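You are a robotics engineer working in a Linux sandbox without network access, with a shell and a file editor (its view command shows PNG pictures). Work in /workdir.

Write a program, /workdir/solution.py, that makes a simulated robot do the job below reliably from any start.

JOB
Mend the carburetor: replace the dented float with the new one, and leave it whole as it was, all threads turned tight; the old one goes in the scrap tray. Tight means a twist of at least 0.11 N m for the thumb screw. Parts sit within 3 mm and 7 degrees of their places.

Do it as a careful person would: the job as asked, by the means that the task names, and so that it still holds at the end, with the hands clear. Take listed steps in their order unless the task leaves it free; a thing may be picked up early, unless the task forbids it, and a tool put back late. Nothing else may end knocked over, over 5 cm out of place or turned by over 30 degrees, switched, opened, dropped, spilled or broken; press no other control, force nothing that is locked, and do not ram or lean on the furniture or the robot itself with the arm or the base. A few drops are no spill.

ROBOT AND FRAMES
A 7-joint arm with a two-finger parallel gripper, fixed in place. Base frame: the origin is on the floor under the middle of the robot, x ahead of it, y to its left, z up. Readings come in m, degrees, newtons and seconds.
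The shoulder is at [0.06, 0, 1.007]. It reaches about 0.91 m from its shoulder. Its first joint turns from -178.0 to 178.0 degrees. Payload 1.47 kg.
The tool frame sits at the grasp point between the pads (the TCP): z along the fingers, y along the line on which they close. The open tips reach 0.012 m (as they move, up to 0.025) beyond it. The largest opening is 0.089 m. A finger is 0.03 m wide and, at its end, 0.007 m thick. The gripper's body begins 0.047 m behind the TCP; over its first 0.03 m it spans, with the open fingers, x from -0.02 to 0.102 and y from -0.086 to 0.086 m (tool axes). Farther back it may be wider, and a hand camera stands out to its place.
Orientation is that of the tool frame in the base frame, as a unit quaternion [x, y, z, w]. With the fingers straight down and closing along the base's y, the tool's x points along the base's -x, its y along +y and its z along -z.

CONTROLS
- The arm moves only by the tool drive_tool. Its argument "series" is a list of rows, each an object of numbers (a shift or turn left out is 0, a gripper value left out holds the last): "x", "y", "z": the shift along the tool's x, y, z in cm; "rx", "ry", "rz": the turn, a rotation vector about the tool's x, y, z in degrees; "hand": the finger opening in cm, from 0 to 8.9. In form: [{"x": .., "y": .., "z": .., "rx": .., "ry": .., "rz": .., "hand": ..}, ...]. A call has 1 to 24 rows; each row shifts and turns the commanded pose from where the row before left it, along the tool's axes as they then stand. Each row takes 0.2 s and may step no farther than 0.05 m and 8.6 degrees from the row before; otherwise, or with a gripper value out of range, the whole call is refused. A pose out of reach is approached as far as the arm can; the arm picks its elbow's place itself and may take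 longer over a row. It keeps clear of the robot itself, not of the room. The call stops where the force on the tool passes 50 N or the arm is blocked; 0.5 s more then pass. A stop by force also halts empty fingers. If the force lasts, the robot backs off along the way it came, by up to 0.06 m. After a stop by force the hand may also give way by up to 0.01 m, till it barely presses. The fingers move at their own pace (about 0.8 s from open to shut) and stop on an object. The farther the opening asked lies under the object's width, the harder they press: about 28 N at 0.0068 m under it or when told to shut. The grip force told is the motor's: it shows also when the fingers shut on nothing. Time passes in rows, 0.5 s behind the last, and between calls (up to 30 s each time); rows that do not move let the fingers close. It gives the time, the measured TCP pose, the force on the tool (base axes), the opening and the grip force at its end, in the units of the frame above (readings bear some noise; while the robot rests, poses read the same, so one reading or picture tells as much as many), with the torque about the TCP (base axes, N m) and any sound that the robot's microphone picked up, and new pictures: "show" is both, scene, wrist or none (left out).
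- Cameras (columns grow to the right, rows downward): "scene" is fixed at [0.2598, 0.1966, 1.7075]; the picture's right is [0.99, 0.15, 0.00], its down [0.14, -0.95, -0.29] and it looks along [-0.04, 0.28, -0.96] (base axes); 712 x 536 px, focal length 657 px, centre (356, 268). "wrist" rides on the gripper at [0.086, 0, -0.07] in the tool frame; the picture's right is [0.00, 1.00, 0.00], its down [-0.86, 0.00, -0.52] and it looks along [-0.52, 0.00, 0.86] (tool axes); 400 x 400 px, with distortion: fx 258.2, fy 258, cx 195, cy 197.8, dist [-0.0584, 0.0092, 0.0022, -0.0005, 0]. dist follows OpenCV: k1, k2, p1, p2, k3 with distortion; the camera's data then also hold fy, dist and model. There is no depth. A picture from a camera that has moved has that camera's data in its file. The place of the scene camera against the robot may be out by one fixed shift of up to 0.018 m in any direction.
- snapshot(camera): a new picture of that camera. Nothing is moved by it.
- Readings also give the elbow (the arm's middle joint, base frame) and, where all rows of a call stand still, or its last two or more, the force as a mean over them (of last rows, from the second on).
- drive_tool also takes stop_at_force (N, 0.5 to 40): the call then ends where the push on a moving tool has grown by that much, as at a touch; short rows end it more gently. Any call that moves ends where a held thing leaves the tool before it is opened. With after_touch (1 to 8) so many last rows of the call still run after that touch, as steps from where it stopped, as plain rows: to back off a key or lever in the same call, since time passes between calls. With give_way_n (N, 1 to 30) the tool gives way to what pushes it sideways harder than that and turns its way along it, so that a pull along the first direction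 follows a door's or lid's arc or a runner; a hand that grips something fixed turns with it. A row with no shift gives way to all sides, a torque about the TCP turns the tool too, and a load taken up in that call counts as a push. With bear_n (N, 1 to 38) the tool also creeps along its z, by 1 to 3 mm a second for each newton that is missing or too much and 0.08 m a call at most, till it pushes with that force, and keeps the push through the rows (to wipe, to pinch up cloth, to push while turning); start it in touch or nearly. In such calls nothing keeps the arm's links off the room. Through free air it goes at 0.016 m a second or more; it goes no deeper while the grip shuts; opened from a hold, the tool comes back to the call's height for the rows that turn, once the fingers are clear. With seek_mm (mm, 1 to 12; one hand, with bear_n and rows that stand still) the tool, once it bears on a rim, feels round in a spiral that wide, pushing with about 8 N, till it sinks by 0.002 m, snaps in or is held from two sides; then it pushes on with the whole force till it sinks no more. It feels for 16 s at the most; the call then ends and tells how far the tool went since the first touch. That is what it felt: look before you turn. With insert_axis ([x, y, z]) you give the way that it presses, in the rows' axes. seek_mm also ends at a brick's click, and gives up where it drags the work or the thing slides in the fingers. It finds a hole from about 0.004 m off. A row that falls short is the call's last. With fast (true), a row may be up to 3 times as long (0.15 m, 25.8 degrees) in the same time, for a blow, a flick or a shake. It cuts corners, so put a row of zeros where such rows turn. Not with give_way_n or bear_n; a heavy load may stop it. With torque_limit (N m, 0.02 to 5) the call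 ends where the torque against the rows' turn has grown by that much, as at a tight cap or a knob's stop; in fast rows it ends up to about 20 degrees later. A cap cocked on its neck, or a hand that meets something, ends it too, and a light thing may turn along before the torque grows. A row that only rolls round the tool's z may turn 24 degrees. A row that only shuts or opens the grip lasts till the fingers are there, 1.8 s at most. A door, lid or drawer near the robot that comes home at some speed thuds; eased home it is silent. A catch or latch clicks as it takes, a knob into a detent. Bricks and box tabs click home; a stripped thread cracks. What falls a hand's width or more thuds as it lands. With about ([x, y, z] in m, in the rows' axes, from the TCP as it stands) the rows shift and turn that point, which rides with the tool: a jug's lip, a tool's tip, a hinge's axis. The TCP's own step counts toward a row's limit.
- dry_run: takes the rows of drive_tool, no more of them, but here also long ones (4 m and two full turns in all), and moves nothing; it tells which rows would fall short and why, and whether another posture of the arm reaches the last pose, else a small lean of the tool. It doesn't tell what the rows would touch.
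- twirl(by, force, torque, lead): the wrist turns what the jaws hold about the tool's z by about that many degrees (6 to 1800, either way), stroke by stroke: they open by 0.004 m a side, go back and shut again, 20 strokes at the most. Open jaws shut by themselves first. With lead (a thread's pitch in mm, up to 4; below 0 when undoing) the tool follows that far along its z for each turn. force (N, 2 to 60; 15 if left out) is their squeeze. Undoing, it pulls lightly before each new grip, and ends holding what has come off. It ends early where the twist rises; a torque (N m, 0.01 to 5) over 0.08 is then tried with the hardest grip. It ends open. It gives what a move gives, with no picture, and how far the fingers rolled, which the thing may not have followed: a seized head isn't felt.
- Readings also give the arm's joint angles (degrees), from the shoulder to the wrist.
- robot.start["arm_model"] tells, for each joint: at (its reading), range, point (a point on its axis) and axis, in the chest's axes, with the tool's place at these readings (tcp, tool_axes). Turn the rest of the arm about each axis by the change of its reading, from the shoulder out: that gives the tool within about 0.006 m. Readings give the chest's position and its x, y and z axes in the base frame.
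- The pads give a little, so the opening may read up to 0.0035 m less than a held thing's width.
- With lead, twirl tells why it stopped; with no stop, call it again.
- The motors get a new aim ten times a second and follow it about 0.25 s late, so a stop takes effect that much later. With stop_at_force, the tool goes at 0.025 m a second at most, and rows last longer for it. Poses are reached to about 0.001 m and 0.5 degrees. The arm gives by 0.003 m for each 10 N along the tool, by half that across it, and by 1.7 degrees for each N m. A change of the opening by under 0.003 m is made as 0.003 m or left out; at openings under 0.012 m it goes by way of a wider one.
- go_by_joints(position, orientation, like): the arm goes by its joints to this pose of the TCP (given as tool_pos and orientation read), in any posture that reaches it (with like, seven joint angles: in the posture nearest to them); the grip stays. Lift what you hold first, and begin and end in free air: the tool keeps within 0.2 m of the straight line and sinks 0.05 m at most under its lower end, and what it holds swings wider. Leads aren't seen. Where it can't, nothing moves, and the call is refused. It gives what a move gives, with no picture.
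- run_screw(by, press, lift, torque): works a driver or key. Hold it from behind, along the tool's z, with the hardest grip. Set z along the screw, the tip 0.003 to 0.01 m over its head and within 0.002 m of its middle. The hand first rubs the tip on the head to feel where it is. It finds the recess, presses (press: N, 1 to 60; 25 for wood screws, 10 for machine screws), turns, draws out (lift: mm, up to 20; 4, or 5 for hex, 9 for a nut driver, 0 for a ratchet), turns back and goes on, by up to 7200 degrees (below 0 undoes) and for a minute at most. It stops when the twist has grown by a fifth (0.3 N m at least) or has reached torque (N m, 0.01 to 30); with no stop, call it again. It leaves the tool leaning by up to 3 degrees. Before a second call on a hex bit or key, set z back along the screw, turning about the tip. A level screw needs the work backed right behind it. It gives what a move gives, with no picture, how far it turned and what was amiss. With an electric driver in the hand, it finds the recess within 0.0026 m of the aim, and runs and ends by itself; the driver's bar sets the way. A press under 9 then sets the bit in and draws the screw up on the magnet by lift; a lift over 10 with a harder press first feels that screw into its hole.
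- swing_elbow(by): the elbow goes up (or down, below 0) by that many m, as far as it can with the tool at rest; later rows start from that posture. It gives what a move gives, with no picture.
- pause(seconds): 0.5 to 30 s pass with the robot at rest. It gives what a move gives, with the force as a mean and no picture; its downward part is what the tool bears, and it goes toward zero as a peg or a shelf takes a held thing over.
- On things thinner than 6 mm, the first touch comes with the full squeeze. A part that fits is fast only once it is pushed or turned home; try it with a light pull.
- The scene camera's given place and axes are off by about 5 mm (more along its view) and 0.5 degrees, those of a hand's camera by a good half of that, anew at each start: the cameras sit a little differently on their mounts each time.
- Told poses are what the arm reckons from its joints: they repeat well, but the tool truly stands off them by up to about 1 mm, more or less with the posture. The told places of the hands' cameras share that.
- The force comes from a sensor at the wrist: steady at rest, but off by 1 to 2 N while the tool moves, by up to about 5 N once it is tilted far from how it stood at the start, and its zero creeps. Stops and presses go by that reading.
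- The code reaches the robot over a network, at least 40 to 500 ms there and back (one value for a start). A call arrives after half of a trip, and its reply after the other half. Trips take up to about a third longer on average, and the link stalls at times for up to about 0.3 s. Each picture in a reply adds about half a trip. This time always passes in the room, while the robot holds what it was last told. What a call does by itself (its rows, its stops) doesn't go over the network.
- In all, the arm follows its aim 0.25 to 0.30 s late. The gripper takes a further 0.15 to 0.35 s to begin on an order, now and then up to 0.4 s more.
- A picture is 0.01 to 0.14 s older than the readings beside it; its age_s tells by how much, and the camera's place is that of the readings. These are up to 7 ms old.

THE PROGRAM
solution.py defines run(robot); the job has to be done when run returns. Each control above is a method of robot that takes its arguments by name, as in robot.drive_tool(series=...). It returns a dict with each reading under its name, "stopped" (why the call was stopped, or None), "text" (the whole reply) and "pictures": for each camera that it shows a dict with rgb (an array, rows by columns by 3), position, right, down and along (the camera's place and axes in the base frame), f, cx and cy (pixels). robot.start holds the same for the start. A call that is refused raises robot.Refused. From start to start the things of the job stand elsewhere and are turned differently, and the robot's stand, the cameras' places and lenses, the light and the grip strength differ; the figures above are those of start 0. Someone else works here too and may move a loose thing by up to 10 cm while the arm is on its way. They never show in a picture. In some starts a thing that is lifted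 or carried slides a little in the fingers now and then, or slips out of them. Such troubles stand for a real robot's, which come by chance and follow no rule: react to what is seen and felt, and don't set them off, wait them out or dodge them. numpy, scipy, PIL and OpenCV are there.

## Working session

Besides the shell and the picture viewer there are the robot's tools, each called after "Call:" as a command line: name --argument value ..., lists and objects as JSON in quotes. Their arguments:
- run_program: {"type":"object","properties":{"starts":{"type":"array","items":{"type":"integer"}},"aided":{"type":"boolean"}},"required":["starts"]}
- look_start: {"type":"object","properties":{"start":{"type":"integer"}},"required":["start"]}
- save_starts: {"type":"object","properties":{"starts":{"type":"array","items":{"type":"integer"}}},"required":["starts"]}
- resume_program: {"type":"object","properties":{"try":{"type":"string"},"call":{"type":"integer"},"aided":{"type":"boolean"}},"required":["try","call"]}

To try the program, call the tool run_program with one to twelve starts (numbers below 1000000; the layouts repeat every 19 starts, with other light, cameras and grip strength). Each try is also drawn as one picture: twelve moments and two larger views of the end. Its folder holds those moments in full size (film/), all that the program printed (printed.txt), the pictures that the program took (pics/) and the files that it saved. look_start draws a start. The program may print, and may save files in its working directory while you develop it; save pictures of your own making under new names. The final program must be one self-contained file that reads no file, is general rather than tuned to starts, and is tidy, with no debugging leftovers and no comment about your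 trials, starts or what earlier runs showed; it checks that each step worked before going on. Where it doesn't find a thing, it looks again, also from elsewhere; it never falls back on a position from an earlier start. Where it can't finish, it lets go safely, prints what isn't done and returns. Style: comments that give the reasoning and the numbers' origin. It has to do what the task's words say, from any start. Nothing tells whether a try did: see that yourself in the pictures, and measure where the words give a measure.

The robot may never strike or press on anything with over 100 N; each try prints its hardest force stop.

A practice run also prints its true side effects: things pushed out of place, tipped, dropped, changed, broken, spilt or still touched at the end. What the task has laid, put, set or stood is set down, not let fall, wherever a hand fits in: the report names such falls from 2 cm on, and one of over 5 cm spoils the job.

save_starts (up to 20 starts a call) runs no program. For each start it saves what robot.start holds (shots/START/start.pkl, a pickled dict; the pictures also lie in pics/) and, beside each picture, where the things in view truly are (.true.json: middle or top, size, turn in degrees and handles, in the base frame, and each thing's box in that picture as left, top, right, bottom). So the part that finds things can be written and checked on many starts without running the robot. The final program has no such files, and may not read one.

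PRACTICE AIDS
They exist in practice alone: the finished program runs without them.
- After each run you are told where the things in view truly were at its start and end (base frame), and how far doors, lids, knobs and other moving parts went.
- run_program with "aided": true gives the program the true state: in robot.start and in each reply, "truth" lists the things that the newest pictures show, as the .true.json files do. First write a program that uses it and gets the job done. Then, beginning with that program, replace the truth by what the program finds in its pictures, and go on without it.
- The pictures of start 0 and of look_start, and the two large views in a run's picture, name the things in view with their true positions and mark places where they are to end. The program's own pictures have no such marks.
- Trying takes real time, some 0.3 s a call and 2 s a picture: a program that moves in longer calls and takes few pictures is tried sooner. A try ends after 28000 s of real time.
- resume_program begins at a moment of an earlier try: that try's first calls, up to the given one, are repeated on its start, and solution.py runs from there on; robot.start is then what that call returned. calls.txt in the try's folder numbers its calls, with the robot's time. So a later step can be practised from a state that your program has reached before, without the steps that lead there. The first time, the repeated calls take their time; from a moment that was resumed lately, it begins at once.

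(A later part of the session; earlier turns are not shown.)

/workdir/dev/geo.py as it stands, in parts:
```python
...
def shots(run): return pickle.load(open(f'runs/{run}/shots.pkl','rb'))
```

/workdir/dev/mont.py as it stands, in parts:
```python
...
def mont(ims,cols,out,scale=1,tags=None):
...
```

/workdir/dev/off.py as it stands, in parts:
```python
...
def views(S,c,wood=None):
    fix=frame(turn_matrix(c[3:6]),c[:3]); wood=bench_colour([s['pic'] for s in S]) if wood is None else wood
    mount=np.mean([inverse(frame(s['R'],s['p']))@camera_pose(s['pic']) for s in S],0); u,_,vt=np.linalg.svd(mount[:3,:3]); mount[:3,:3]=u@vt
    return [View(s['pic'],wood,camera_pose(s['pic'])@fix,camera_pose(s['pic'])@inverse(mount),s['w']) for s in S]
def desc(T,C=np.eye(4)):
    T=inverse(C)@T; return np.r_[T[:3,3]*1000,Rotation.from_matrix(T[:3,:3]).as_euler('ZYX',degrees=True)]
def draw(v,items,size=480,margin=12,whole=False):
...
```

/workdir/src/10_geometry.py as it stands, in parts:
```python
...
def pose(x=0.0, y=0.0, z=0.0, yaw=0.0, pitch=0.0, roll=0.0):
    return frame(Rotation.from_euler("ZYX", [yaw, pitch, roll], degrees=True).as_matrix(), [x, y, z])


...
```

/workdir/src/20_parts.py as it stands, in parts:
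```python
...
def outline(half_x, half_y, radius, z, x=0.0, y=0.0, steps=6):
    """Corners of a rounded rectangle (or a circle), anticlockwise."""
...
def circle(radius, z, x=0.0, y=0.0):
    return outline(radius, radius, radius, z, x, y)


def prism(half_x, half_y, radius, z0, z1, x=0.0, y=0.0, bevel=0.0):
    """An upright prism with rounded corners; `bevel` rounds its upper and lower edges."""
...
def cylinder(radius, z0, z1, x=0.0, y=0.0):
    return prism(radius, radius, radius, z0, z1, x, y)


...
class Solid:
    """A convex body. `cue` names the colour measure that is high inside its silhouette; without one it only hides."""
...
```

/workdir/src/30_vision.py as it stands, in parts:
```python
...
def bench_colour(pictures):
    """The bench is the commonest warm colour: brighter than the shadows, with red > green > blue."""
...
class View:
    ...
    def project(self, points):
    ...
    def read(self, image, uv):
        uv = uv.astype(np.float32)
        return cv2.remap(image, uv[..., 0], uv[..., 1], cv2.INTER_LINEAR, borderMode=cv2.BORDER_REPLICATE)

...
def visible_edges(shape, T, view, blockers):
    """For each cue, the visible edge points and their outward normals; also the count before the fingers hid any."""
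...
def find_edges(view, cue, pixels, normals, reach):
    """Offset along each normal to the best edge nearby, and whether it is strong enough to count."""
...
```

```bash
cd /workdir && cat dev/base.py dev/off.py dev/t1.py dev/mont.py
```

```text
import numpy as np, cv2, pickle, json
from scipy.spatial.transform import Rotation as Rot

def rz(d):
    return Rot.from_euler('z', d, degrees=True).as_matrix()
def down(yaw, tilt=0.0):
    # tool y along base direction yaw+180 ; camera on the -y side of a frame turned by yaw
    R = rz(yaw) @ np.array([[0,-1,0],[-1,0,0],[0,0,-1.0]])
    return R @ Rot.from_euler('y', tilt, degrees=True).as_matrix()
class Arm:
    def __init__(s, robot):
        s.r = robot; s.n=0; s.take(robot.start); s.shots=[]
    def take(s, o):
        s.o=o; s.p=np.array(o['tool_pos'],float); s.R=Rot.from_quat(o['orientation']).as_matrix()
        return o
    def log(s, tag):
        o=s.o
        print(tag, 't',o['clock'],'p',o['tool_pos'],'F',o['contact_force'],'T',o['ft_torque'],'w',o['grip_width'],o['grip_force'],'stop',o['stopped'], 'J',o['joint angles'])
    def move(s, p=None, R=None, hand=None, step=0.04, turn=8.0, **kw):
        p = s.p if p is None else np.array(p,float); R = s.R if R is None else R
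        while True:
            d=p-s.p; rv=Rot.from_matrix(s.R.T@R).as_rotvec()
            n=max(1,int(np.ceil(max(np.linalg.norm(d)/step, np.degrees(np.linalg.norm(rv))/turn))))
            rows=[];Rk=s.R
            for k in range(min(n,24)):
                sh=Rk.T@d/n*100; r=np.degrees(rv)/n
                row=dict(x=sh[0],y=sh[1],z=sh[2],rx=r[0],ry=r[1],rz=r[2])
                if hand is not None: row['hand']=hand*100
                rows.append({a:float(b) for a,b in row.items()}); Rk=Rk@Rot.from_rotvec(rv/n).as_matrix()
            o=s.take(s.r.drive_tool(series=rows,**kw))
            if o['stopped'] and 'stop_at_force' not in kw: s.log('STOP'); raise RuntimeError(o['stopped'])
            if o['stopped']: return o
            if n<=24:
                if np.linalg.norm(s.p-p)>0.004 and 'bear_n' not in kw: s.log('SHORT'); print(o['text']); raise RuntimeError('short')
                return o
    def posture(s,p,R):
        az=np.degrees(np.arctan2(p[1],p[0]-0.06)); phi=np.degrees(np.arctan2(R[1,0],R[0,0]))
        like=[az,-10,0,90,0,95,(az-phi+180)%360-180]
        return s.take(s.r.go_by_joints(position=[float(v) for v in p],orientation=[float(v) for v in Rot.from_matrix(R).as_quat()],like=[float(v) for v in like]))
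    def hand(s,w):
        return s.take(s.r.drive_tool(series=[dict(hand=w*100)]))
    def snap(s,tag,cam='wrist'):
        o=s.r.snapshot(camera=cam)
        pic=o['pictures'][cam]
        s.shots.append(dict(tag=tag,pic=pic,p=s.p,R=s.R,truth=o.get('truth'),w=s.o['grip_width']))
        pickle.dump(s.shots,open('shots.pkl','wb'))
        return o
def find(truth,name):
    t = truth['things'] if isinstance(truth,dict) else truth
    return [x for x in t if x['name']==name]
def short(o):
    return ' | '.join(l for l in o['text'].split('\n') if not l.startswith(('chest','elbow','joint angles')))
def tr(o,*names):
    t=o['truth']; t = t['things'] if isinstance(t,dict) else t
    print([(x['name'],x.get('centre'),x.get('size'),x.get('yaw'),x.get('tilt')) for x in t if 'lead' not in x['name'] and (not names or x['name'] in names)])
import sys,glob,pickle; sys.path.insert(0,'dev')
exec(''.join(open(f).read() for f in sorted(glob.glob('src/[0-3]*.py'))))
from mont import mont
np.set_printoptions(precision=2,suppress=True,linewidth=200)
def shots(run): return pickle.load(open(f'runs/{run}/shots.pkl','rb'))
def views(S,c,wood=None):
    fix=frame(turn_matrix(c[3:6]),c[:3]); wood=bench_colour([s['pic'] for s in S]) if wood is None else wood
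    mount=np.mean([inverse(frame(s['R'],s['p']))@camera_pose(s['pic']) for s in S],0); u,_,vt=np.linalg.svd(mount[:3,:3]); mount[:3,:3]=u@vt
    return [View(s['pic'],wood,camera_pose(s['pic'])@fix,camera_pose(s['pic'])@inverse(mount),s['w']) for s in S]
def desc(T,C=np.eye(4)):
    T=inverse(C)@T; return np.r_[T[:3,3]*1000,Rotation.from_matrix(T[:3,:3]).as_euler('ZYX',degrees=True)]
def draw(v,items,size=480,margin=12,whole=False):
    E=[e for sh,T in items for e in visible_edges(sh,T,v,())[0]]
    uv=np.vstack([v.project(e[0]) for e in E]) if E and not whole else np.array([[12,12],[388,388.]])
    c=(uv.min(0)+uv.max(0))/2; h=max((uv.max(0)-uv.min(0)).max()/2+margin,20); k=size/(2*h)
    M=np.array([[k,0,size/2-k*c[0]],[0,k,size/2-k*c[1]]])
    im=cv2.warpAffine(v.rgb,M,(size,size),flags=cv2.INTER_CUBIC); im=(255*(im/255.)**.7).astype(np.uint8)
    for P,n,cue in E:
        px=v.project(P); off,good=find_edges(v,cue,px,n,2.5)
        for p,o,g in zip(px,off,good):
            q=M@[*p,1]; cv2.circle(im,(int(q[0]*4),int(q[1]*4)),5,(0,255,255) if g and abs(o)<1.2 else (255,0,255),-1,cv2.LINE_AA,2)
    return im
exec(open('dev/off.py').read())
c=np.load('dev/c1.npy'); C=pose(.466,-.07,.835,-90)
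SS={r:shots(f'00{r}_start1') for r in (2,4,6,7,8)}; wood=bench_colour([s['pic'] for s in SS[2]])
V={r:views(S,c,wood) for r,S in SS.items()}
ims=[]
def t(tag,sh,T,vs,fr=LYING,ref=C,show=True,axes=np.eye(3)):
    f=fit(sh,T,vs,fr,axes); print(tag,desc(f.pose,ref),'%.2f %.2f'%(f.support,f.seen),{k:round(float(v),2) for k,v in f.by_cue.items()})
    if show: ims.append(draw(vs[0],[(sh,f.pose)]))
    return f
t('horn',HORN,C,[V[4][13]]);t('horn',HORN,C,[V[6][1]]);t('horn',HORN,C,[V[4][13],V[4][14],V[6][1],V[6][2]],LOOSE,show=False)
t('hornbench',HORN,pose(.395,.101,.72,-90),[V[6][8]])
t('body',BODY,C,[V[7][7]]);t('body',BODY,C,[V[8][8]],show=False);t('body',BODY,C,V[8][5:],LOOSE,show=False)
t('baffle',BAFFLE,C@pose(0,-.024,.0155),[V[6][11]]);t('baffle',BAFFLE,C@pose(0,-.024,.0155),V[6][9:16],LOOSE,show=False)
t('bafflebench',BAFFLE,pose(.385,-.24,.741,-90),[V[7][4]]);
F=pose(.496,-.225,.73,178)@pose(0,-.006,0)
t('float',NEW_FLOAT,F,[V[2][5]],ref=F);t('float',NEW_FLOAT,F,[V[2][5],V[2][6],V[4][3],V[4][11]],LOOSE,ref=F,show=False)
t('old',OLD_FLOAT,C@pose(0,-.033,-.019),[V[7][6]]);t('old',OLD_FLOAT,C@pose(0,-.033,-.019),V[7][6:9],LOOSE,show=False)
v=V[4][1]; t('screwheld',SCREW,v.tool@pose(0,0,.018,roll=180),[v],PINCHED,ref=v.tool,axes=v.tool[:3,:3])
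t('screw',SCREW_HEAD,C@pose(.05,-.04,.0185),[V[2][7]])
t('block',BLOCK,C@pose(.17,.094,-.115),[V[2][6]])
t('tray',TRAY,C@pose(-.192,.097,-.115),[V[2][0]])
mont(ims,4,'v/m.png',1)
import sys,pickle,cv2,numpy as np
def mont(ims,cols,out,scale=1,tags=None):
    ims=[cv2.resize(i,None,fx=scale,fy=scale,interpolation=cv2.INTER_CUBIC) for i in ims]
    h=max(i.shape[0] for i in ims);w=max(i.shape[1] for i in ims)
    rows=(len(ims)+cols-1)//cols
    M=np.zeros((rows*h,cols*w,3),np.uint8)
    for k,i in enumerate(ims):
        i=np.ascontiguousarray(i[...,::-1])
        if tags: cv2.putText(i,str(tags[k]),(4,16),0,0.55,(0,255,255),1,cv2.LINE_AA)
        M[k//cols*h:k//cols*h+i.shape[0],k%cols*w:k%cols*w+i.shape[1]]=i
    cv2.imwrite(out,M)
if __name__=='__main__':
    S=pickle.load(open(sys.argv[1]+'/shots.pkl','rb'))
    idx=eval(sys.argv[2]) if len(sys.argv)>2 and sys.argv[2]!='all' else range(len(S))
    sc=float(sys.argv[3]) if len(sys.argv)>3 else 1
    cols=int(sys.argv[4]) if len(sys.argv)>4 else 4
    mont([S[i]['pic']['rgb'] for i in idx],cols,'v/m.png',sc,[f"{i} {S[i]['tag']}" for i in idx])
```

```bash
cd /workdir && python3 dev/t1.py && cat solution.py | sed -n 60,140p; cat dev/geo.py; python3 -c "
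import pickle
for r in ['002','003','004','006','007','008']:
    S=pickle.load(open(f'runs/{r}_start1/shots.pkl','rb')); print(r,[(i,s['tag']) for i,s in enumerate(S)])
"
```

```text
horn [ 0.5   0.41 -0.    0.07  0.   -0.  ] 0.61 1.00 {np.str_('dark'): 0.85, np.str_('any'): 0.58}
horn [ 0.08 -0.01 -0.    0.25 -0.    0.  ] 0.60 0.94 {np.str_('dark'): 0.5, np.str_('any'): 0.6}
horn [ 0.05 -0.16 -0.67  0.5  -1.43 -0.93] 0.64 0.95 {np.str_('dark'): 0.53, np.str_('any'): 0.65}
hornbench [-170.8   -70.58 -115.      0.44   -0.      0.  ] 0.57 0.97 {np.str_('dark'): 0.65, np.str_('any'): 0.56}
body [ 0.85 -0.19 -0.   -0.04  0.    0.  ] 0.68 0.76 {np.str_('dark'): 0.65, np.str_('any'): 0.8}
body [ 0.37 -0.05  0.   -0.02 -0.    0.  ] 0.78 0.92 {np.str_('dark'): 0.79, np.str_('any'): 0.74}
body [ 0.64 -0.27 -0.3   0.06 -0.2   0.17] 0.75 0.73 {np.str_('dark'): 0.79, np.str_('any'): 0.63}
baffle [  0.62 -23.44  15.5   -0.23   0.    -0.  ] 0.53 1.00 {np.str_('pale'): 0.53}
baffle [  0.75 -24.36  14.4   -0.06  -0.18  -0.28] 0.84 0.96 {np.str_('pale'): 0.84}
bafflebench [170.99 -80.55 -94.    -0.43  -0.    -0.  ] 0.53 1.00 {np.str_('pale'): 0.53}
float [ 0.95  0.18 -0.    1.28 -0.   -0.  ] 0.75 1.00 {np.str_('brass'): 0.69, np.str_('pale'): 0.93}
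float [ 0.04  0.19 -1.1   0.94  1.03 -4.65] 0.71 1.00 {np.str_('brass'): 0.8, np.str_('pale'): 0.5}
old [  0.78 -33.89 -19.     0.36   0.    -0.  ] 0.49 1.00 {np.str_('brown'): 0.65, np.str_('pale'): 0.2}
old [  1.15 -33.86 -17.56   0.22  -7.05  -1.79] 0.35 1.00 {np.str_('brown'): 0.41, np.str_('pale'): 0.24}
screwheld [  -4.01   -0.43   22.72   -0.      0.95 -179.99] 0.91 0.61 {np.str_('red'): 0.91}
screw [ 50.9  -39.81  18.5  -15.43  -0.     0.  ] 0.56 1.00 {np.str_('red'): 0.56}
block [ 170.58   93.74 -115.     -0.12   -0.     -0.  ] 1.00 1.00 {np.str_('light'): 1.0, np.str_('dark'): 1.0}
tray [-193.83  100.78 -115.      0.19    0.     -0.  ] 0.58 1.00 {np.str_('yellow'): 0.58}
    f0=find(robot.start['truth'],'new float')[0]
    yaw=h['yaw']; O=np.array(h['centre'][:2]+[0.0])
    W=lambda x,y,z: O+rz(yaw)@np.array([x,y,z])
    F=down(yaw+180)
    a.move([a.p[0],a.p[1],1.13])
    a.posture(W(0,-0.04,1.13),F); a.log('posture')
    a.move(W(0,-0.04,1.08),down(yaw+180,25)); a.snap('survey')
    for turn,tilt,dist in ((0,0,0.10),(0,25,0.10),(70,0,0.06),(70,25,0.12),(140,10,0.08),(-70,25,0.06),(-70,0,0.12),(-140,10,0.08)):
        R=down(yaw+180+turn,tilt)
        if abs(turn-70)>100 and turn==-70 and tilt==25: a.move(W(0,-0.02,1.0),F)
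        look=R@np.array([-0.517,0,0.856]); cam=W(0,0,0.85)-look*(0.13+dist)
        a.move(cam-R@np.array([0.086,0,-0.07]),R); a.snap('cal')
    a.move(W(0,-0.02,1.0),down(yaw+180-70)); a.move(W(0,-0.02,1.0),F)
    tgt=a.p+[0.01,0.01,0]; a.move(tgt,F)
    for k in range(3):
        pic=robot.snapshot(camera='wrist')['pictures']['wrist']
        print('settle',(a.p-tgt)*1000,np.degrees(Rot.from_matrix(F.T@a.R).as_rotvec()),pic['position'],pic['along'],a.R.T@(pic['position']-a.p))
        if k==0: a.take(robot.pause(seconds=0.5))
        else: a.move(tgt,F)
    a.move(W(0,-0.04,1.08),down(yaw+180,25))
    def rel(tag):
        o=a.snap(tag); f=find(o['truth'],'new float')
        if f: f=f[0]; print(tag,a.o['clock'],f['centre'],a.R.T@(np.array(f['centre'])-a.p),f['yaw'],f['tilt'],'w',a.o['grip_width'])
        return f
    f=rel('seen') or f0; print('first',f0['centre'],f0['yaw'])
    for rep in range(3):
        az=np.degrees(np.arctan2(f['centre'][1],f['centre'][0]-0.06))
        ty=f['yaw']+180
        if abs((ty-90-az+180)%360-180)>95: ty+=180
        R=down(ty); c=np.array(f['centre'])+rz(f['yaw'])@[0,-0.0075,0]
        a.move([c[0],c[1],0.95],R,hand=0.06); f2=rel('above')
        if f2 and np.linalg.norm(np.array(f2['centre'])-f['centre'])>0.003: print('MOVED'); f=f2; continue
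        cc=rz(yaw).T@(c-O)
        if max(abs(cc[0]),abs(cc[1]))<0.135: print('near carb'); return
        a.move([c[0],c[1],0.80]); f2=rel('low')
        if f2 and np.linalg.norm(np.array(f2['centre'])-f['centre'])>0.003: print('MOVED'); f=f2; continue
        a.move([c[0],c[1],0.749],step=0.01); a.hand(0); rel('grip')
        try:
            a.move([c[0],c[1],0.78]); rel('l1'); a.move([c[0],c[1],0.93]); rel('l2')
            a.move([c[0]-0.03,c[1]-0.1,0.93]); rel('l3'); a.move([c[0],c[1],0.93]); a.move([c[0],c[1],0.77]); rel('l4')
            a.move([c[0],c[1],0.74],step=0.0015,stop_at_force=3)
        except RuntimeError as e:
            print('ERR',e); rel('lost')
        a.hand(0.06); a.move([a.p[0],a.p[1],0.9]); f=rel('left') or f
import numpy as np, cv2, pickle
from scipy.spatial.transform import Rotation as Rot
def rz(d): return Rot.from_euler('z', d, degrees=True).as_matrix()
def project(pic,P):
    P=np.asarray(P,float); d=P-pic['position']
    z=d@pic['along']; x=d@pic['right']/z; y=d@pic['down']/z
    if 'dist' in pic:
        k1,k2,p1,p2,k3=pic['dist']; r2=x*x+y*y; g=1+r2*(k1+r2*(k2+r2*k3))
        x,y=x*g+2*p1*x*y+p2*(r2+2*x*x), y*g+p1*(r2+2*y*y)+2*p2*x*y
    return np.stack([pic['cx']+pic['f']*x, pic['cy']+pic.get('fy',pic['f'])*y],-1)
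def ortho(pic,O,yaw,z,x0,x1,y0,y1,res=0.0002,grid=0.01):
    xs=np.arange(x0,x1,res); ys=np.arange(y1,y0,-res)
    X,Y=np.meshgrid(xs,ys); P=np.stack([X,Y,np.full_like(X,z)],-1)@rz(yaw).T+np.array([O[0],O[1],0])
    uv=project(pic,P).astype(np.float32)
    im=cv2.remap(pic['rgb'],uv[...,0],uv[...,1],cv2.INTER_CUBIC)
    im=np.clip(255*(im/255.)**0.75,0,255).astype(np.uint8)
    if grid:
        for gx in np.arange(np.ceil(x0/grid),x1/grid):
            for gy in np.arange(np.ceil(y0/grid),y1/grid):
                c=(int(round((gx*grid-x0)/res)),int(round((y1-gy*grid)/res)))
                cv2.drawMarker(im,c,(0,255,255),cv2.MARKER_CROSS,4 if (gx%5 or gy%5) else 12,1)
            cv2.putText(im,'%d'%round(gx*grid*1000),(int((gx*grid-x0)/res)-8,im.shape[0]-4),0,0.35,(255,255,255),1)
        for gy in np.arange(np.ceil(y0/grid),y1/grid):
            cv2.putText(im,'%d'%round(gy*grid*1000),(2,int((y1-gy*grid)/res)+4),0,0.35,(255,255,255),1)
    return im
def shots(run): return pickle.load(open(f'runs/{run}/shots.pkl','rb'))
002 [(0, 'high'), (1, 'tilt-20'), (2, 'tilt20'), (3, 'low'), (4, 'float'), (5, 'float'), (6, 'block'), (7, 'screw'), (8, 'screw'), (9, 'shut')]
003 [(0, 'w0.089'), (1, 'w0.07'), (2, 'w0.055'), (3, 'w0.04'), (4, 'w0.028'), (5, 'w0.015'), (6, 'w0'), (7, 'tw'), (8, 'tw'), (9, 'tw')]
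004 [(0, 'tw'), (1, 'held'), (2, 'overblock'), (3, 'parked'), (4, 'left'), (5, 'hole'), (6, 'tw'), (7, 'tw'), (8, 'tw'), (9, 'held'), (10, 'overblock'), (11, 'parked'), (12, 'left'), (13, 'horn'), (14, 'horn')]
006 [(0, 'far'), (1, 'overhorn'), (2, 'down'), (3, 'grip'), (4, 'lifted'), (5, 'lifted'), (6, 'carry'), (7, 'carry'), (8, 'lidbench'), (9, 'open'), (10, 'open'), (11, 'open'), (12, 'open'), (13, 'open'), (14, 'open'), (15, 'open')]
007 [(0, 'grip'), (1, 'lifted'), (2, 'lifted'), (3, 'carry'), (4, 'bafbench'), (5, 'bafbench'), (6, 'bowl'), (7, 'bowl'), (8, 'bowl'), (9, 'in'), (10, 'grip')]
008 [(0, 'in'), (1, 'grip'), (2, 'lifted'), (3, 'tray'), (4, 'intray'), (5, 'empty'), (6, 'empty'), (7, 'empty'), (8, 'empty'), (9, 'empty')]
```

View /workdir/v/m.png

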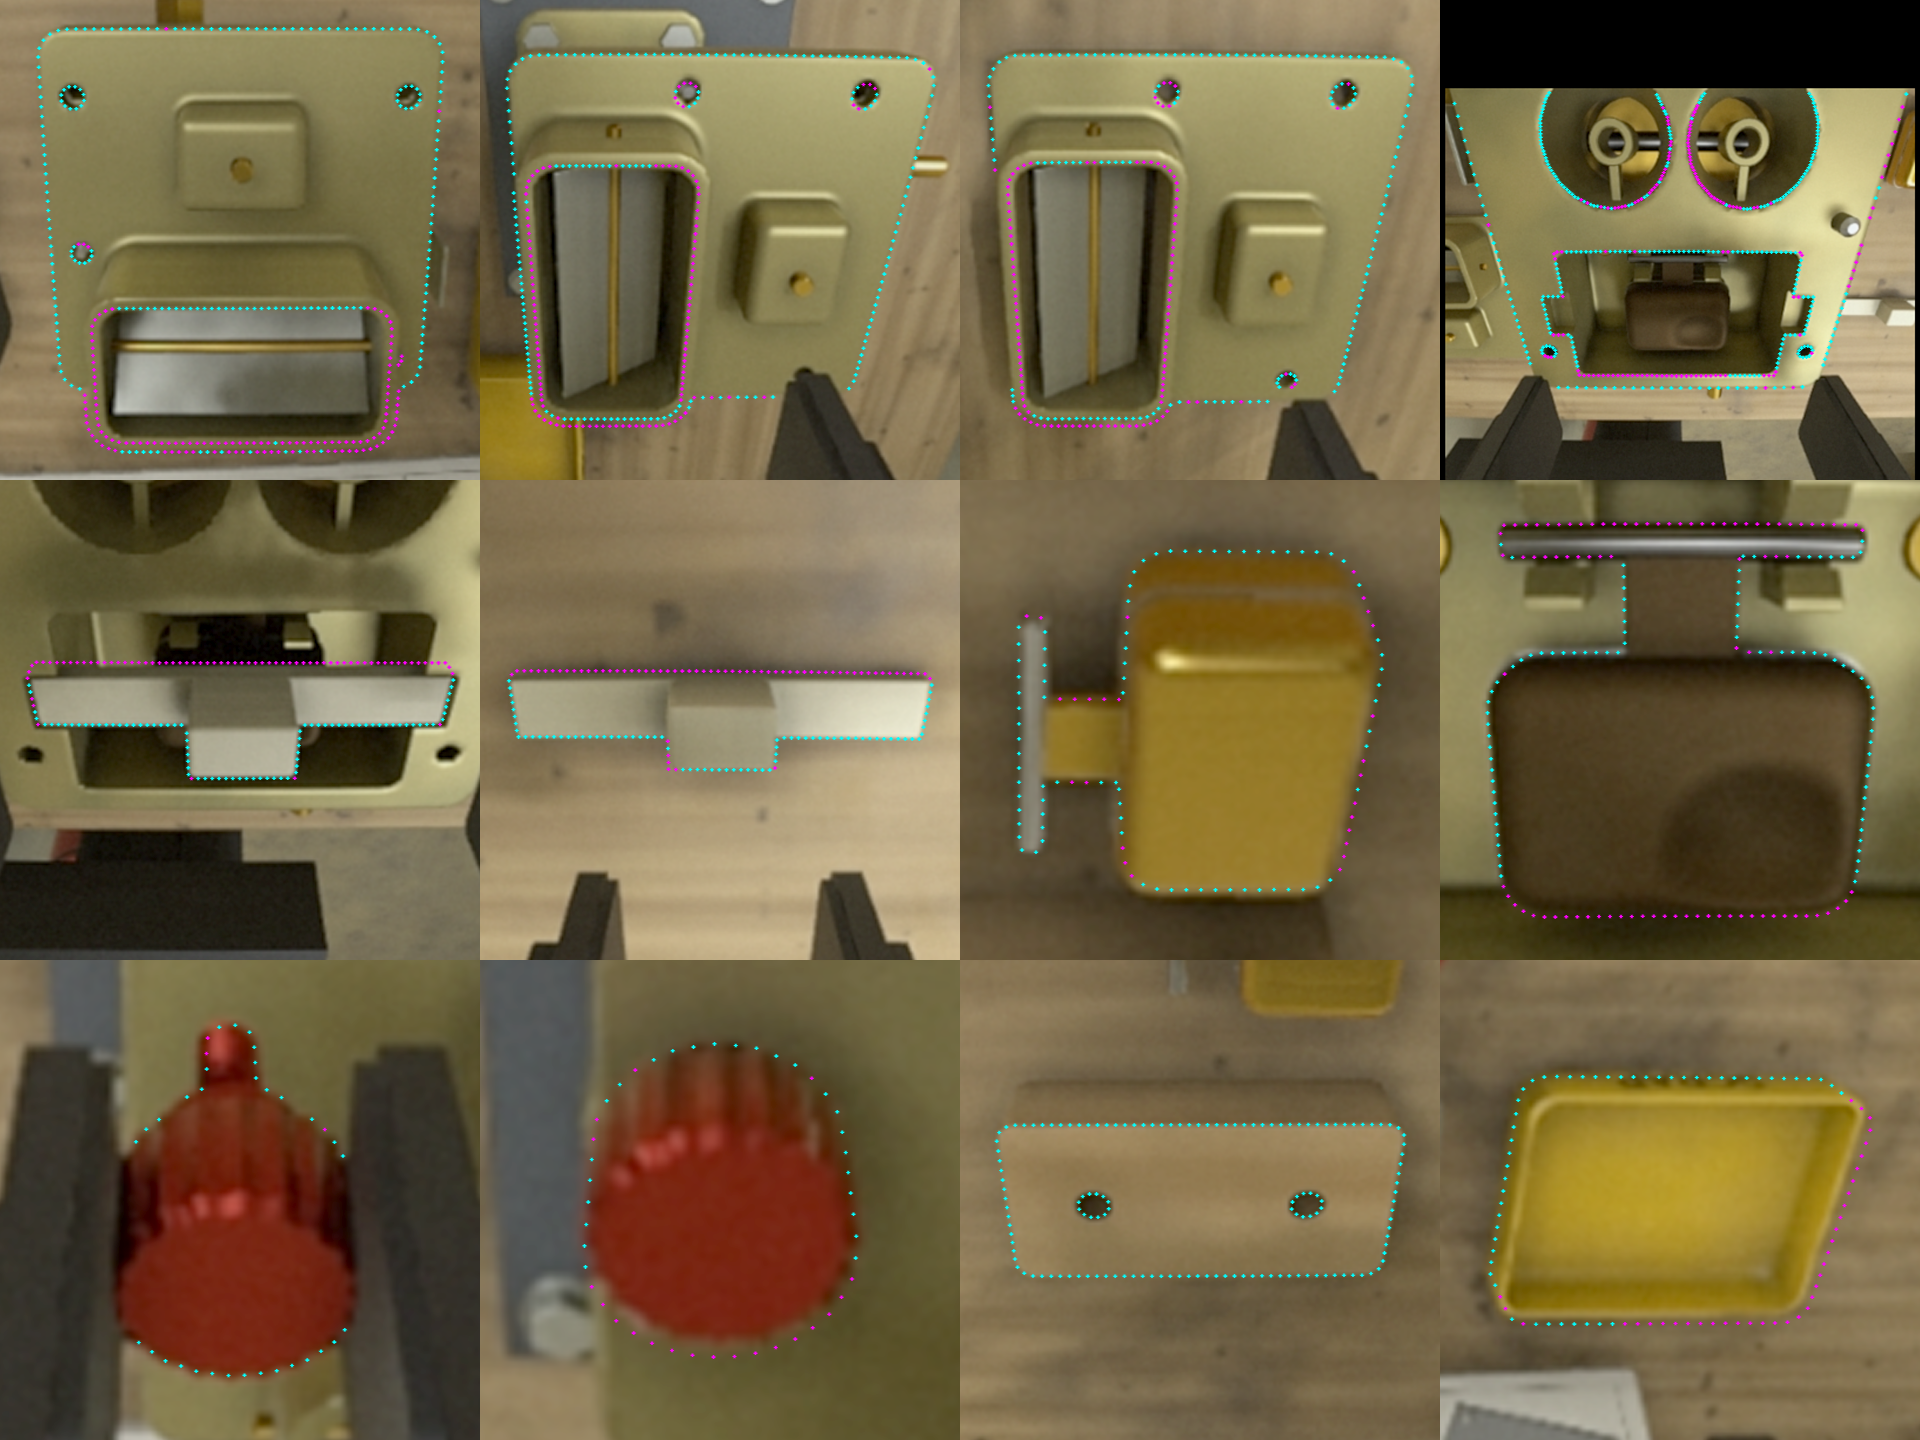

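View /workdir/start0/pics/000_scene.png

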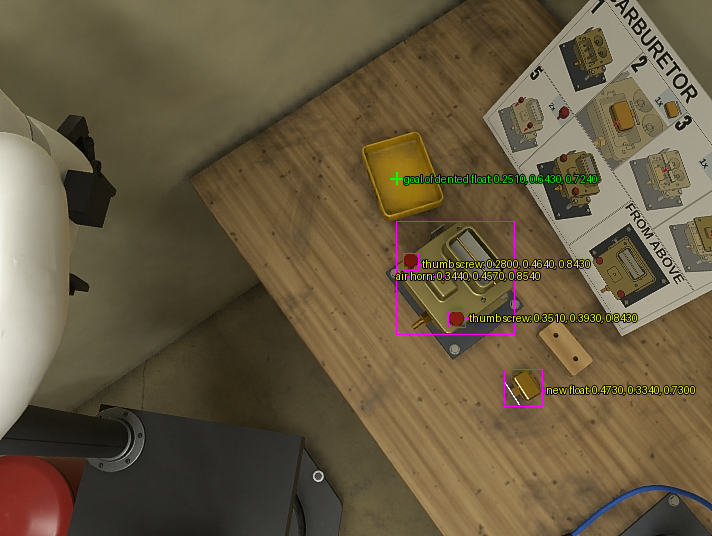

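```bash
cd /workdir && cat > dev/dims.py <<'EOF'
exec(open('dev/off.py').read())
import time
def cost(sh,obs,reach=3.0):
    tot=0;n=0
    for vs,T in obs:
        for v in vs:
            for P,nr,cue in visible_edges(sh,T,v,())[0]:
                o,g=find_edges(v,cue,v.project(P),nr,reach)
                tot+=np.where(g,o*o/(o*o+1.0),0.85).sum(); n+=len(o)
    return tot/max(n,1)
def tune(make,par,obs,fr=LYING,rounds=3,free=None):
    par=dict(par); free=free or list(par)
    for r in range(rounds):
        obs=[(vs,fit(make(**par),T,vs,fr,reaches=(4,3,2.5)).pose) for vs,T in obs]
        c=cost(make(**par),obs)
        for k in free:
            for d in (0.8,0.4,0.2):
                if r and d==0.8: continue
                for s in (1,-1):
                    while True:
                        q=dict(par); q[k]=round(q[k]+s*d,2)
                        try: cq=cost(make(**q),obs)
                        except Exception: break
                        if cq<c-2e-4: par,c=q,cq
                        else: break
        print(r,'%.3f'%c,par,flush=True)
    print([round(fit(make(**par),T,vs,fr,reaches=(3,2.5)).support,2) for vs,T in obs])
    return par,obs
def things(s,name):
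    t=s['truth']; t=t['things'] if isinstance(t,dict) else t
    return [x for x in t if x['name']==name]
def load9(n):
    S=shots(f'009_start{n}'); V=views(S,np.load(f'dev/c{n}.npy')); h=things(S[0],'air horn')[0]
    return S,V,pose(*h['centre'][:2],.835,h['yaw'])
EOF
cat > dev/d1.py <<'EOF'
exec(open('dev/dims.py').read())
obs=[]
for n in (19,20,22,24,26,33):
    S,V,C=load9(n); obs.append((V[1:9:2] if n%2 else V[2:9:2],C))
def horn(px=60,pr=8,pb=1.5,pt=6,ox=42,oy=23.5,orr=10,top=37.5,cy=31,ix=39,iy=20,ir=7,dr=3.0,dx=50,dy=10,tb=1):
    return Shape("air horn",
             [Solid(prism(px, px, pr, 0, pt, bevel=pb), "any"), Solid(prism(ox, oy, orr, 6, top, 0, cy,bevel=tb), "any"),
              Solid(prism(19, 14, 5, 6, 21, 0, -24))]+[Solid(cylinder(10,6,25,*h)) for h in SCREW_HOLES],
             [(outline(ix, iy, ir, top, 0, cy), "any")] + [(circle(dr, pt, dx,dy), "dark")])
import inspect
par={k:v.default for k,v in inspect.signature(horn).parameters.items()}
par,obs=tune(horn,par,obs,rounds=2)
for vs,T in obs:
    print(desc(fit(horn(**par),T,vs,LOOSE).pose,T))
mont([draw(v,[(horn(**par),T)]) for vs,T in obs[:3] for v in vs],4,'v/m.png')
EOF
time python3 dev/d1.py
```

```text
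0 0.225 {'px': 59.8, 'pr': 7.8, 'pb': 1.9, 'pt': 6.2, 'ox': 42, 'oy': 23.9, 'orr': 9.6, 'top': 36.3, 'cy': 31, 'ix': 38.0, 'iy': 19.8, 'ir': 7, 'dr': 3.6, 'dx': 50, 'dy': 9.8, 'tb': 0.0}
1 0.213 {'px': 59.8, 'pr': 7.6, 'pb': 2.3, 'pt': 6.4, 'ox': 42, 'oy': 23.9, 'orr': 9.6, 'top': 36.5, 'cy': 31, 'ix': 38.0, 'iy': 19.8, 'ir': 7, 'dr': 3.6, 'dx': 50, 'dy': 9.8, 'tb': 0.2}
[np.float64(0.79), np.float64(0.87), np.float64(0.95), np.float64(0.96), np.float64(0.94), np.float64(0.85)]
[-0.34  0.43  0.7  -0.18  0.05  0.74]
[ 0.01 -0.01  0.62 -0.03  0.09 -0.01]
[-0.02 -0.01  0.89  0.01  0.03  0.4 ]
[-0.    0.1  -0.14  0.    0.08  0.34]
[-0.    0.04 -0.08 -0.02 -0.02  0.24]
[ 0.08  0.11 -0.27  0.08 -0.03  0.35]
real	0m18.092s
user	0m17.916s
sys	0m0.243s
```

View /workdir/v/m.png

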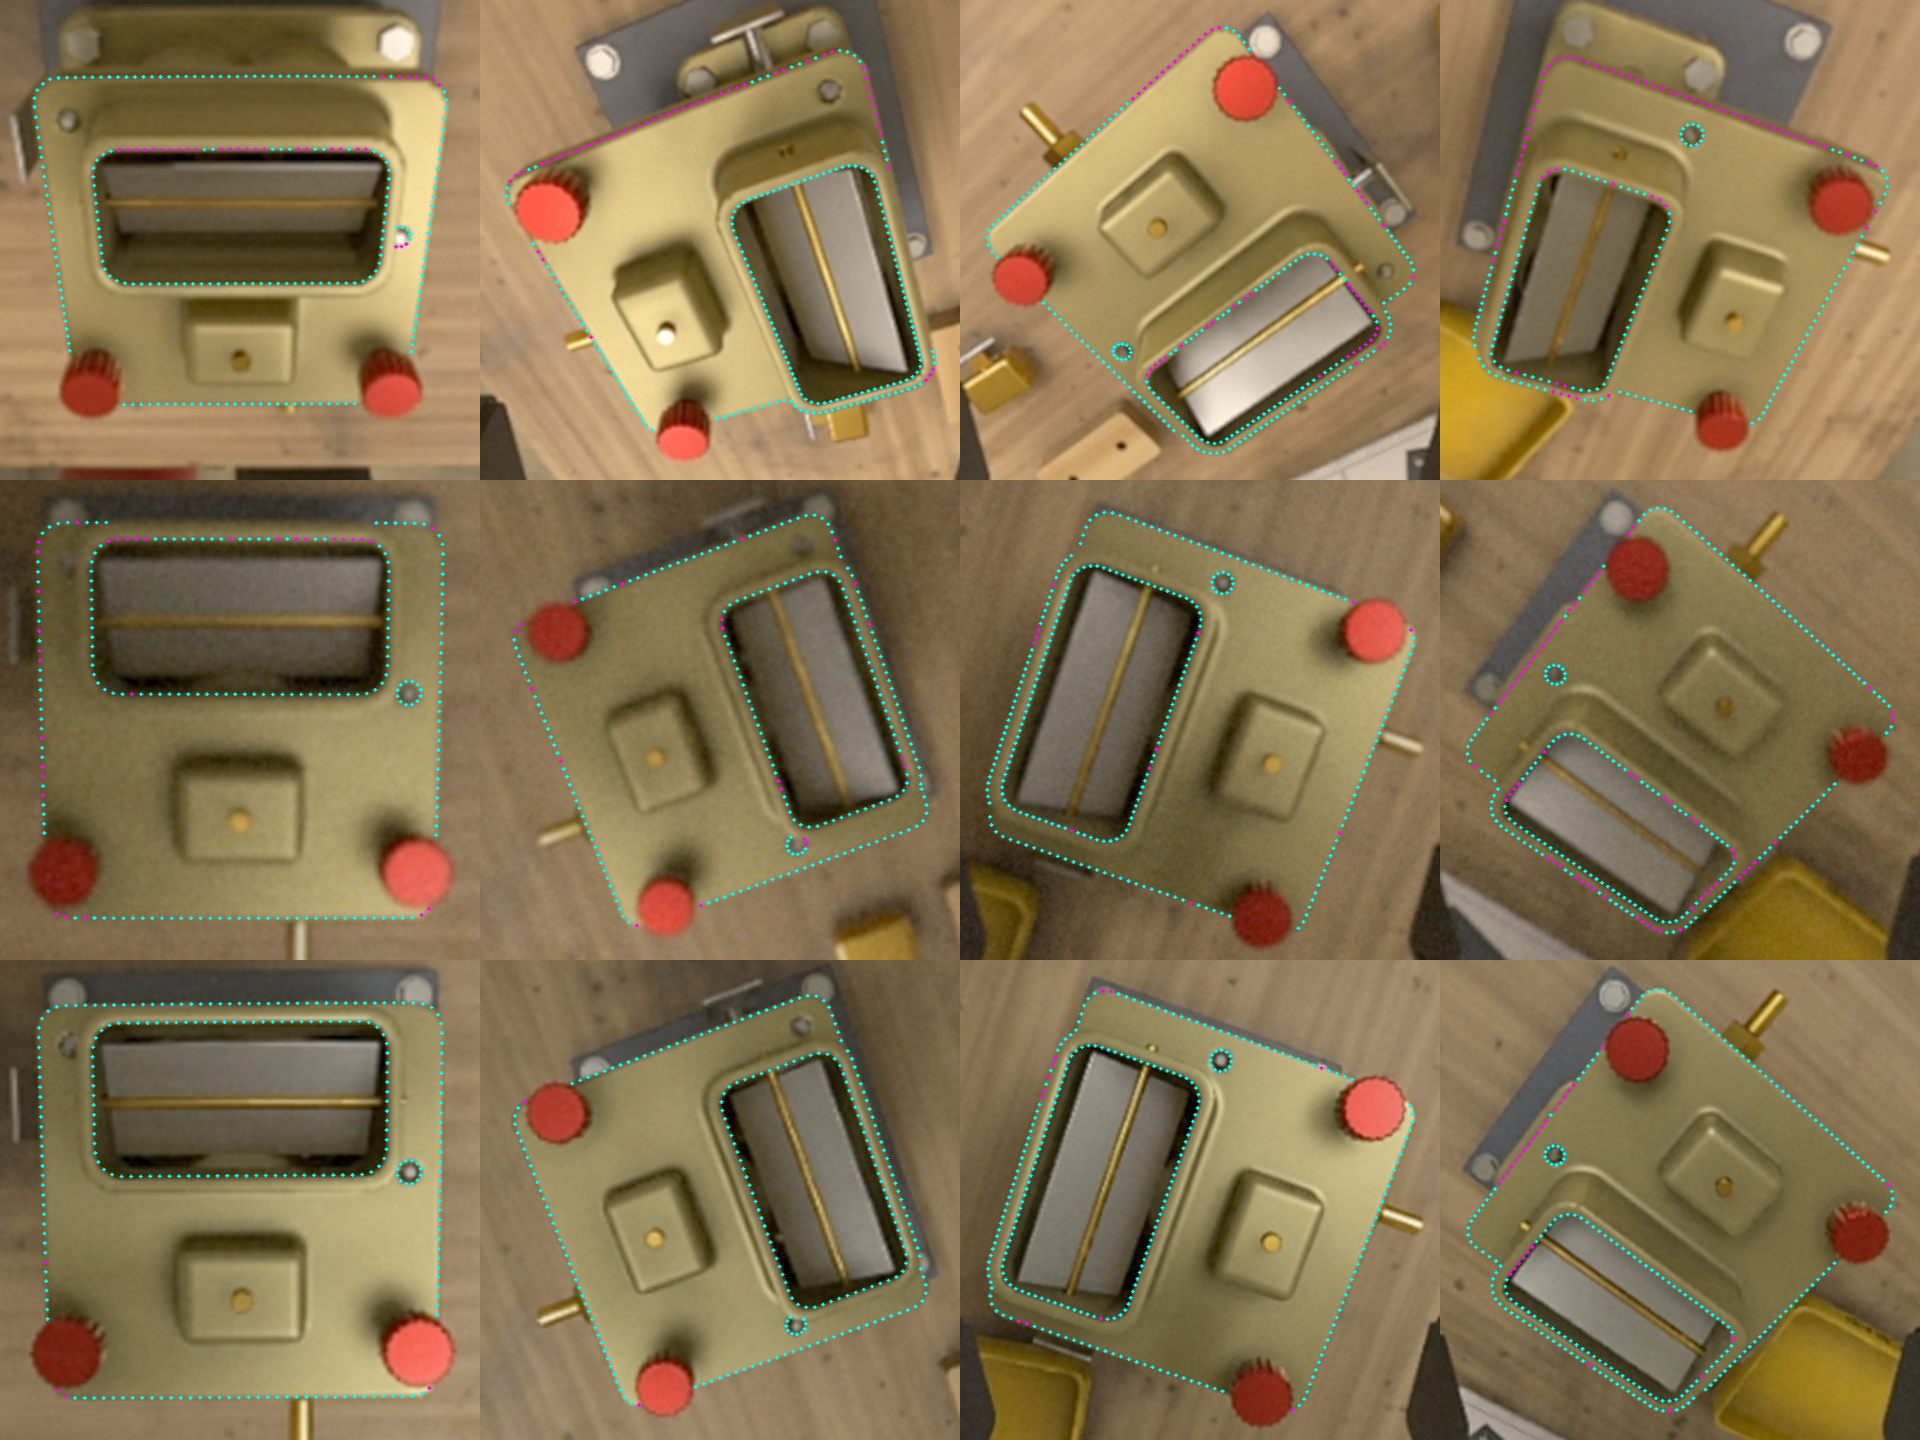

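```bash
cd /workdir && cat > dev/d2.py <<'EOF'
exec(open('dev/dims.py').read())
import inspect
def P(f): return {k:v.default for k,v in inspect.signature(f).parameters.items()}
c=np.load('dev/c1.npy'); C=pose(.4659,-.0704,.835,-90)
SS={r:shots(f'00{r}_start1') for r in (2,4,6,7,8)}; wood=bench_colour([s['pic'] for s in SS[2]])
V={r:views(S,c,wood) for r,S in SS.items()}
ims=[]
def body(p=59,pr=8,lo=-8,bx=40,y0=-52,y1=0,nx=47.5,n0=-32,n1=-16,br=17.7,cx=20,cy=31,hr=2.8,hx=50,hy=-40):
    return Shape("carburetor body",
             [Solid(prism(p, p, pr, lo, -0.2), "any")] + [Solid(cylinder(3, 0, 10, *d)) for d in DOWELS],
             [(np.array([(bx, y1, 0), (-bx, y1, 0), (-bx, n1, 0), (-nx, n1, 0), (-nx, n0, 0), (-bx, n0, 0),
                         (-bx, y0, 0), (bx, y0, 0), (bx, n0, 0), (nx, n0, 0), (nx, n1, 0),
                         (bx, n1, 0)]) * MM, "dark")]
             + [(circle(br, 0, x, cy), "dark") for x in (-cx, cx)]
             + [(circle(hr, 0, x,hy), "dark") for x in (-hx,hx)])
par,obs=tune(body,P(body),[(V[8][5:]+V[7][6:9]+V[6][9:16],C)],rounds=2); print(desc(obs[0][1],C),desc(fit(body(**par),obs[0][1],obs[0][0],LOOSE).pose,C))
ims+=[draw(v,[(body(**par),obs[0][1])]) for v in V[8][5:9]]
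def baffle(L=46.5,w=7,bt=-16,bb=-20,k=11,kw=7,top=0):
    return Shape("baffle",[Solid(box(-L, L, -w, w, bb, bt), "pale"), Solid(box(-k, k, -kw, kw, bt, top), "pale")], [])
par,obs=tune(baffle,P(baffle),[(V[6][9:16],C@pose(0,-.024,.015)),(V[7][4:6],pose(.385,-.24,.7405,-90))],rounds=2); print(desc(obs[0][1],C))
ims+=[draw(v,[(baffle(**par),obs[0][1])]) for v in V[6][9:16:2]]
def screw(r=10,top=6.5,lo=-6.5):
    return Shape('s',[Solid(cylinder(r, lo, top), "red")],[])
obs=[]
for n in (19,20,22,24,26,33):
    S,W,D=load9(n); obs+=[(W[1:9],D@pose(h[0]*MM,h[1]*MM,.0185)) for h in SCREW_HOLES]
par,obs=tune(screw,P(screw),obs,rounds=2)
ims+=[draw(vs[3],[(screw(**par),T)]) for vs,T in obs[::3]]
mont(ims,4,'v/m.png')
EOF
time python3 dev/d2.py
```

```text
0 0.288 {'p': 59.2, 'pr': 9.2, 'lo': -12.0, 'bx': 39.8, 'y0': -51.6, 'y1': 0, 'nx': 47.5, 'n0': -31.8, 'n1': -16.2, 'br': 18.1, 'cx': 19.8, 'cy': 30.8, 'hr': 2.8, 'hx': 49.6, 'hy': -39.8}
1 0.274 {'p': 59.2, 'pr': 9.4, 'lo': -12.0, 'bx': 39.8, 'y0': -51.6, 'y1': 0, 'nx': 47.5, 'n0': -31.8, 'n1': -16.2, 'br': 17.9, 'cx': 19.8, 'cy': 30.8, 'hr': 2.8, 'hx': 49.6, 'hy': -39.8}
[np.float64(0.85)]
[ 0.37 -0.17 -0.03  0.02  0.    0.  ] [ 0.36 -0.21 -0.16  0.04 -0.04  0.03]
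0 0.268 {'L': 46.3, 'w': 7, 'bt': -16.2, 'bb': -20.2, 'k': 10.6, 'kw': 6.8, 'top': -0.4}
1 0.257 {'L': 46.3, 'w': 7, 'bt': -16.4, 'bb': -20.4, 'k': 10.8, 'kw': 6.8, 'top': -0.4}
[np.float64(0.85), np.float64(0.71)]
[  0.45 -24.25  15.    -0.07  -0.     0.  ]
0 0.232 {'r': 9.4, 'top': 6.3, 'lo': 1.1}
1 0.176 {'r': 9.6, 'top': 5.5, 'lo': 1.3}
[np.float64(0.94), np.float64(0.93), np.float64(0.96), np.float64(0.9), np.float64(0.99), np.float64(0.96), np.float64(0.97), np.float64(0.94), np.float64(0.97), np.float64(0.96), np.float64(0.98), np.float64(0.91)]
real	0m16.618s
user	0m16.474s
sys	0m0.285s
```

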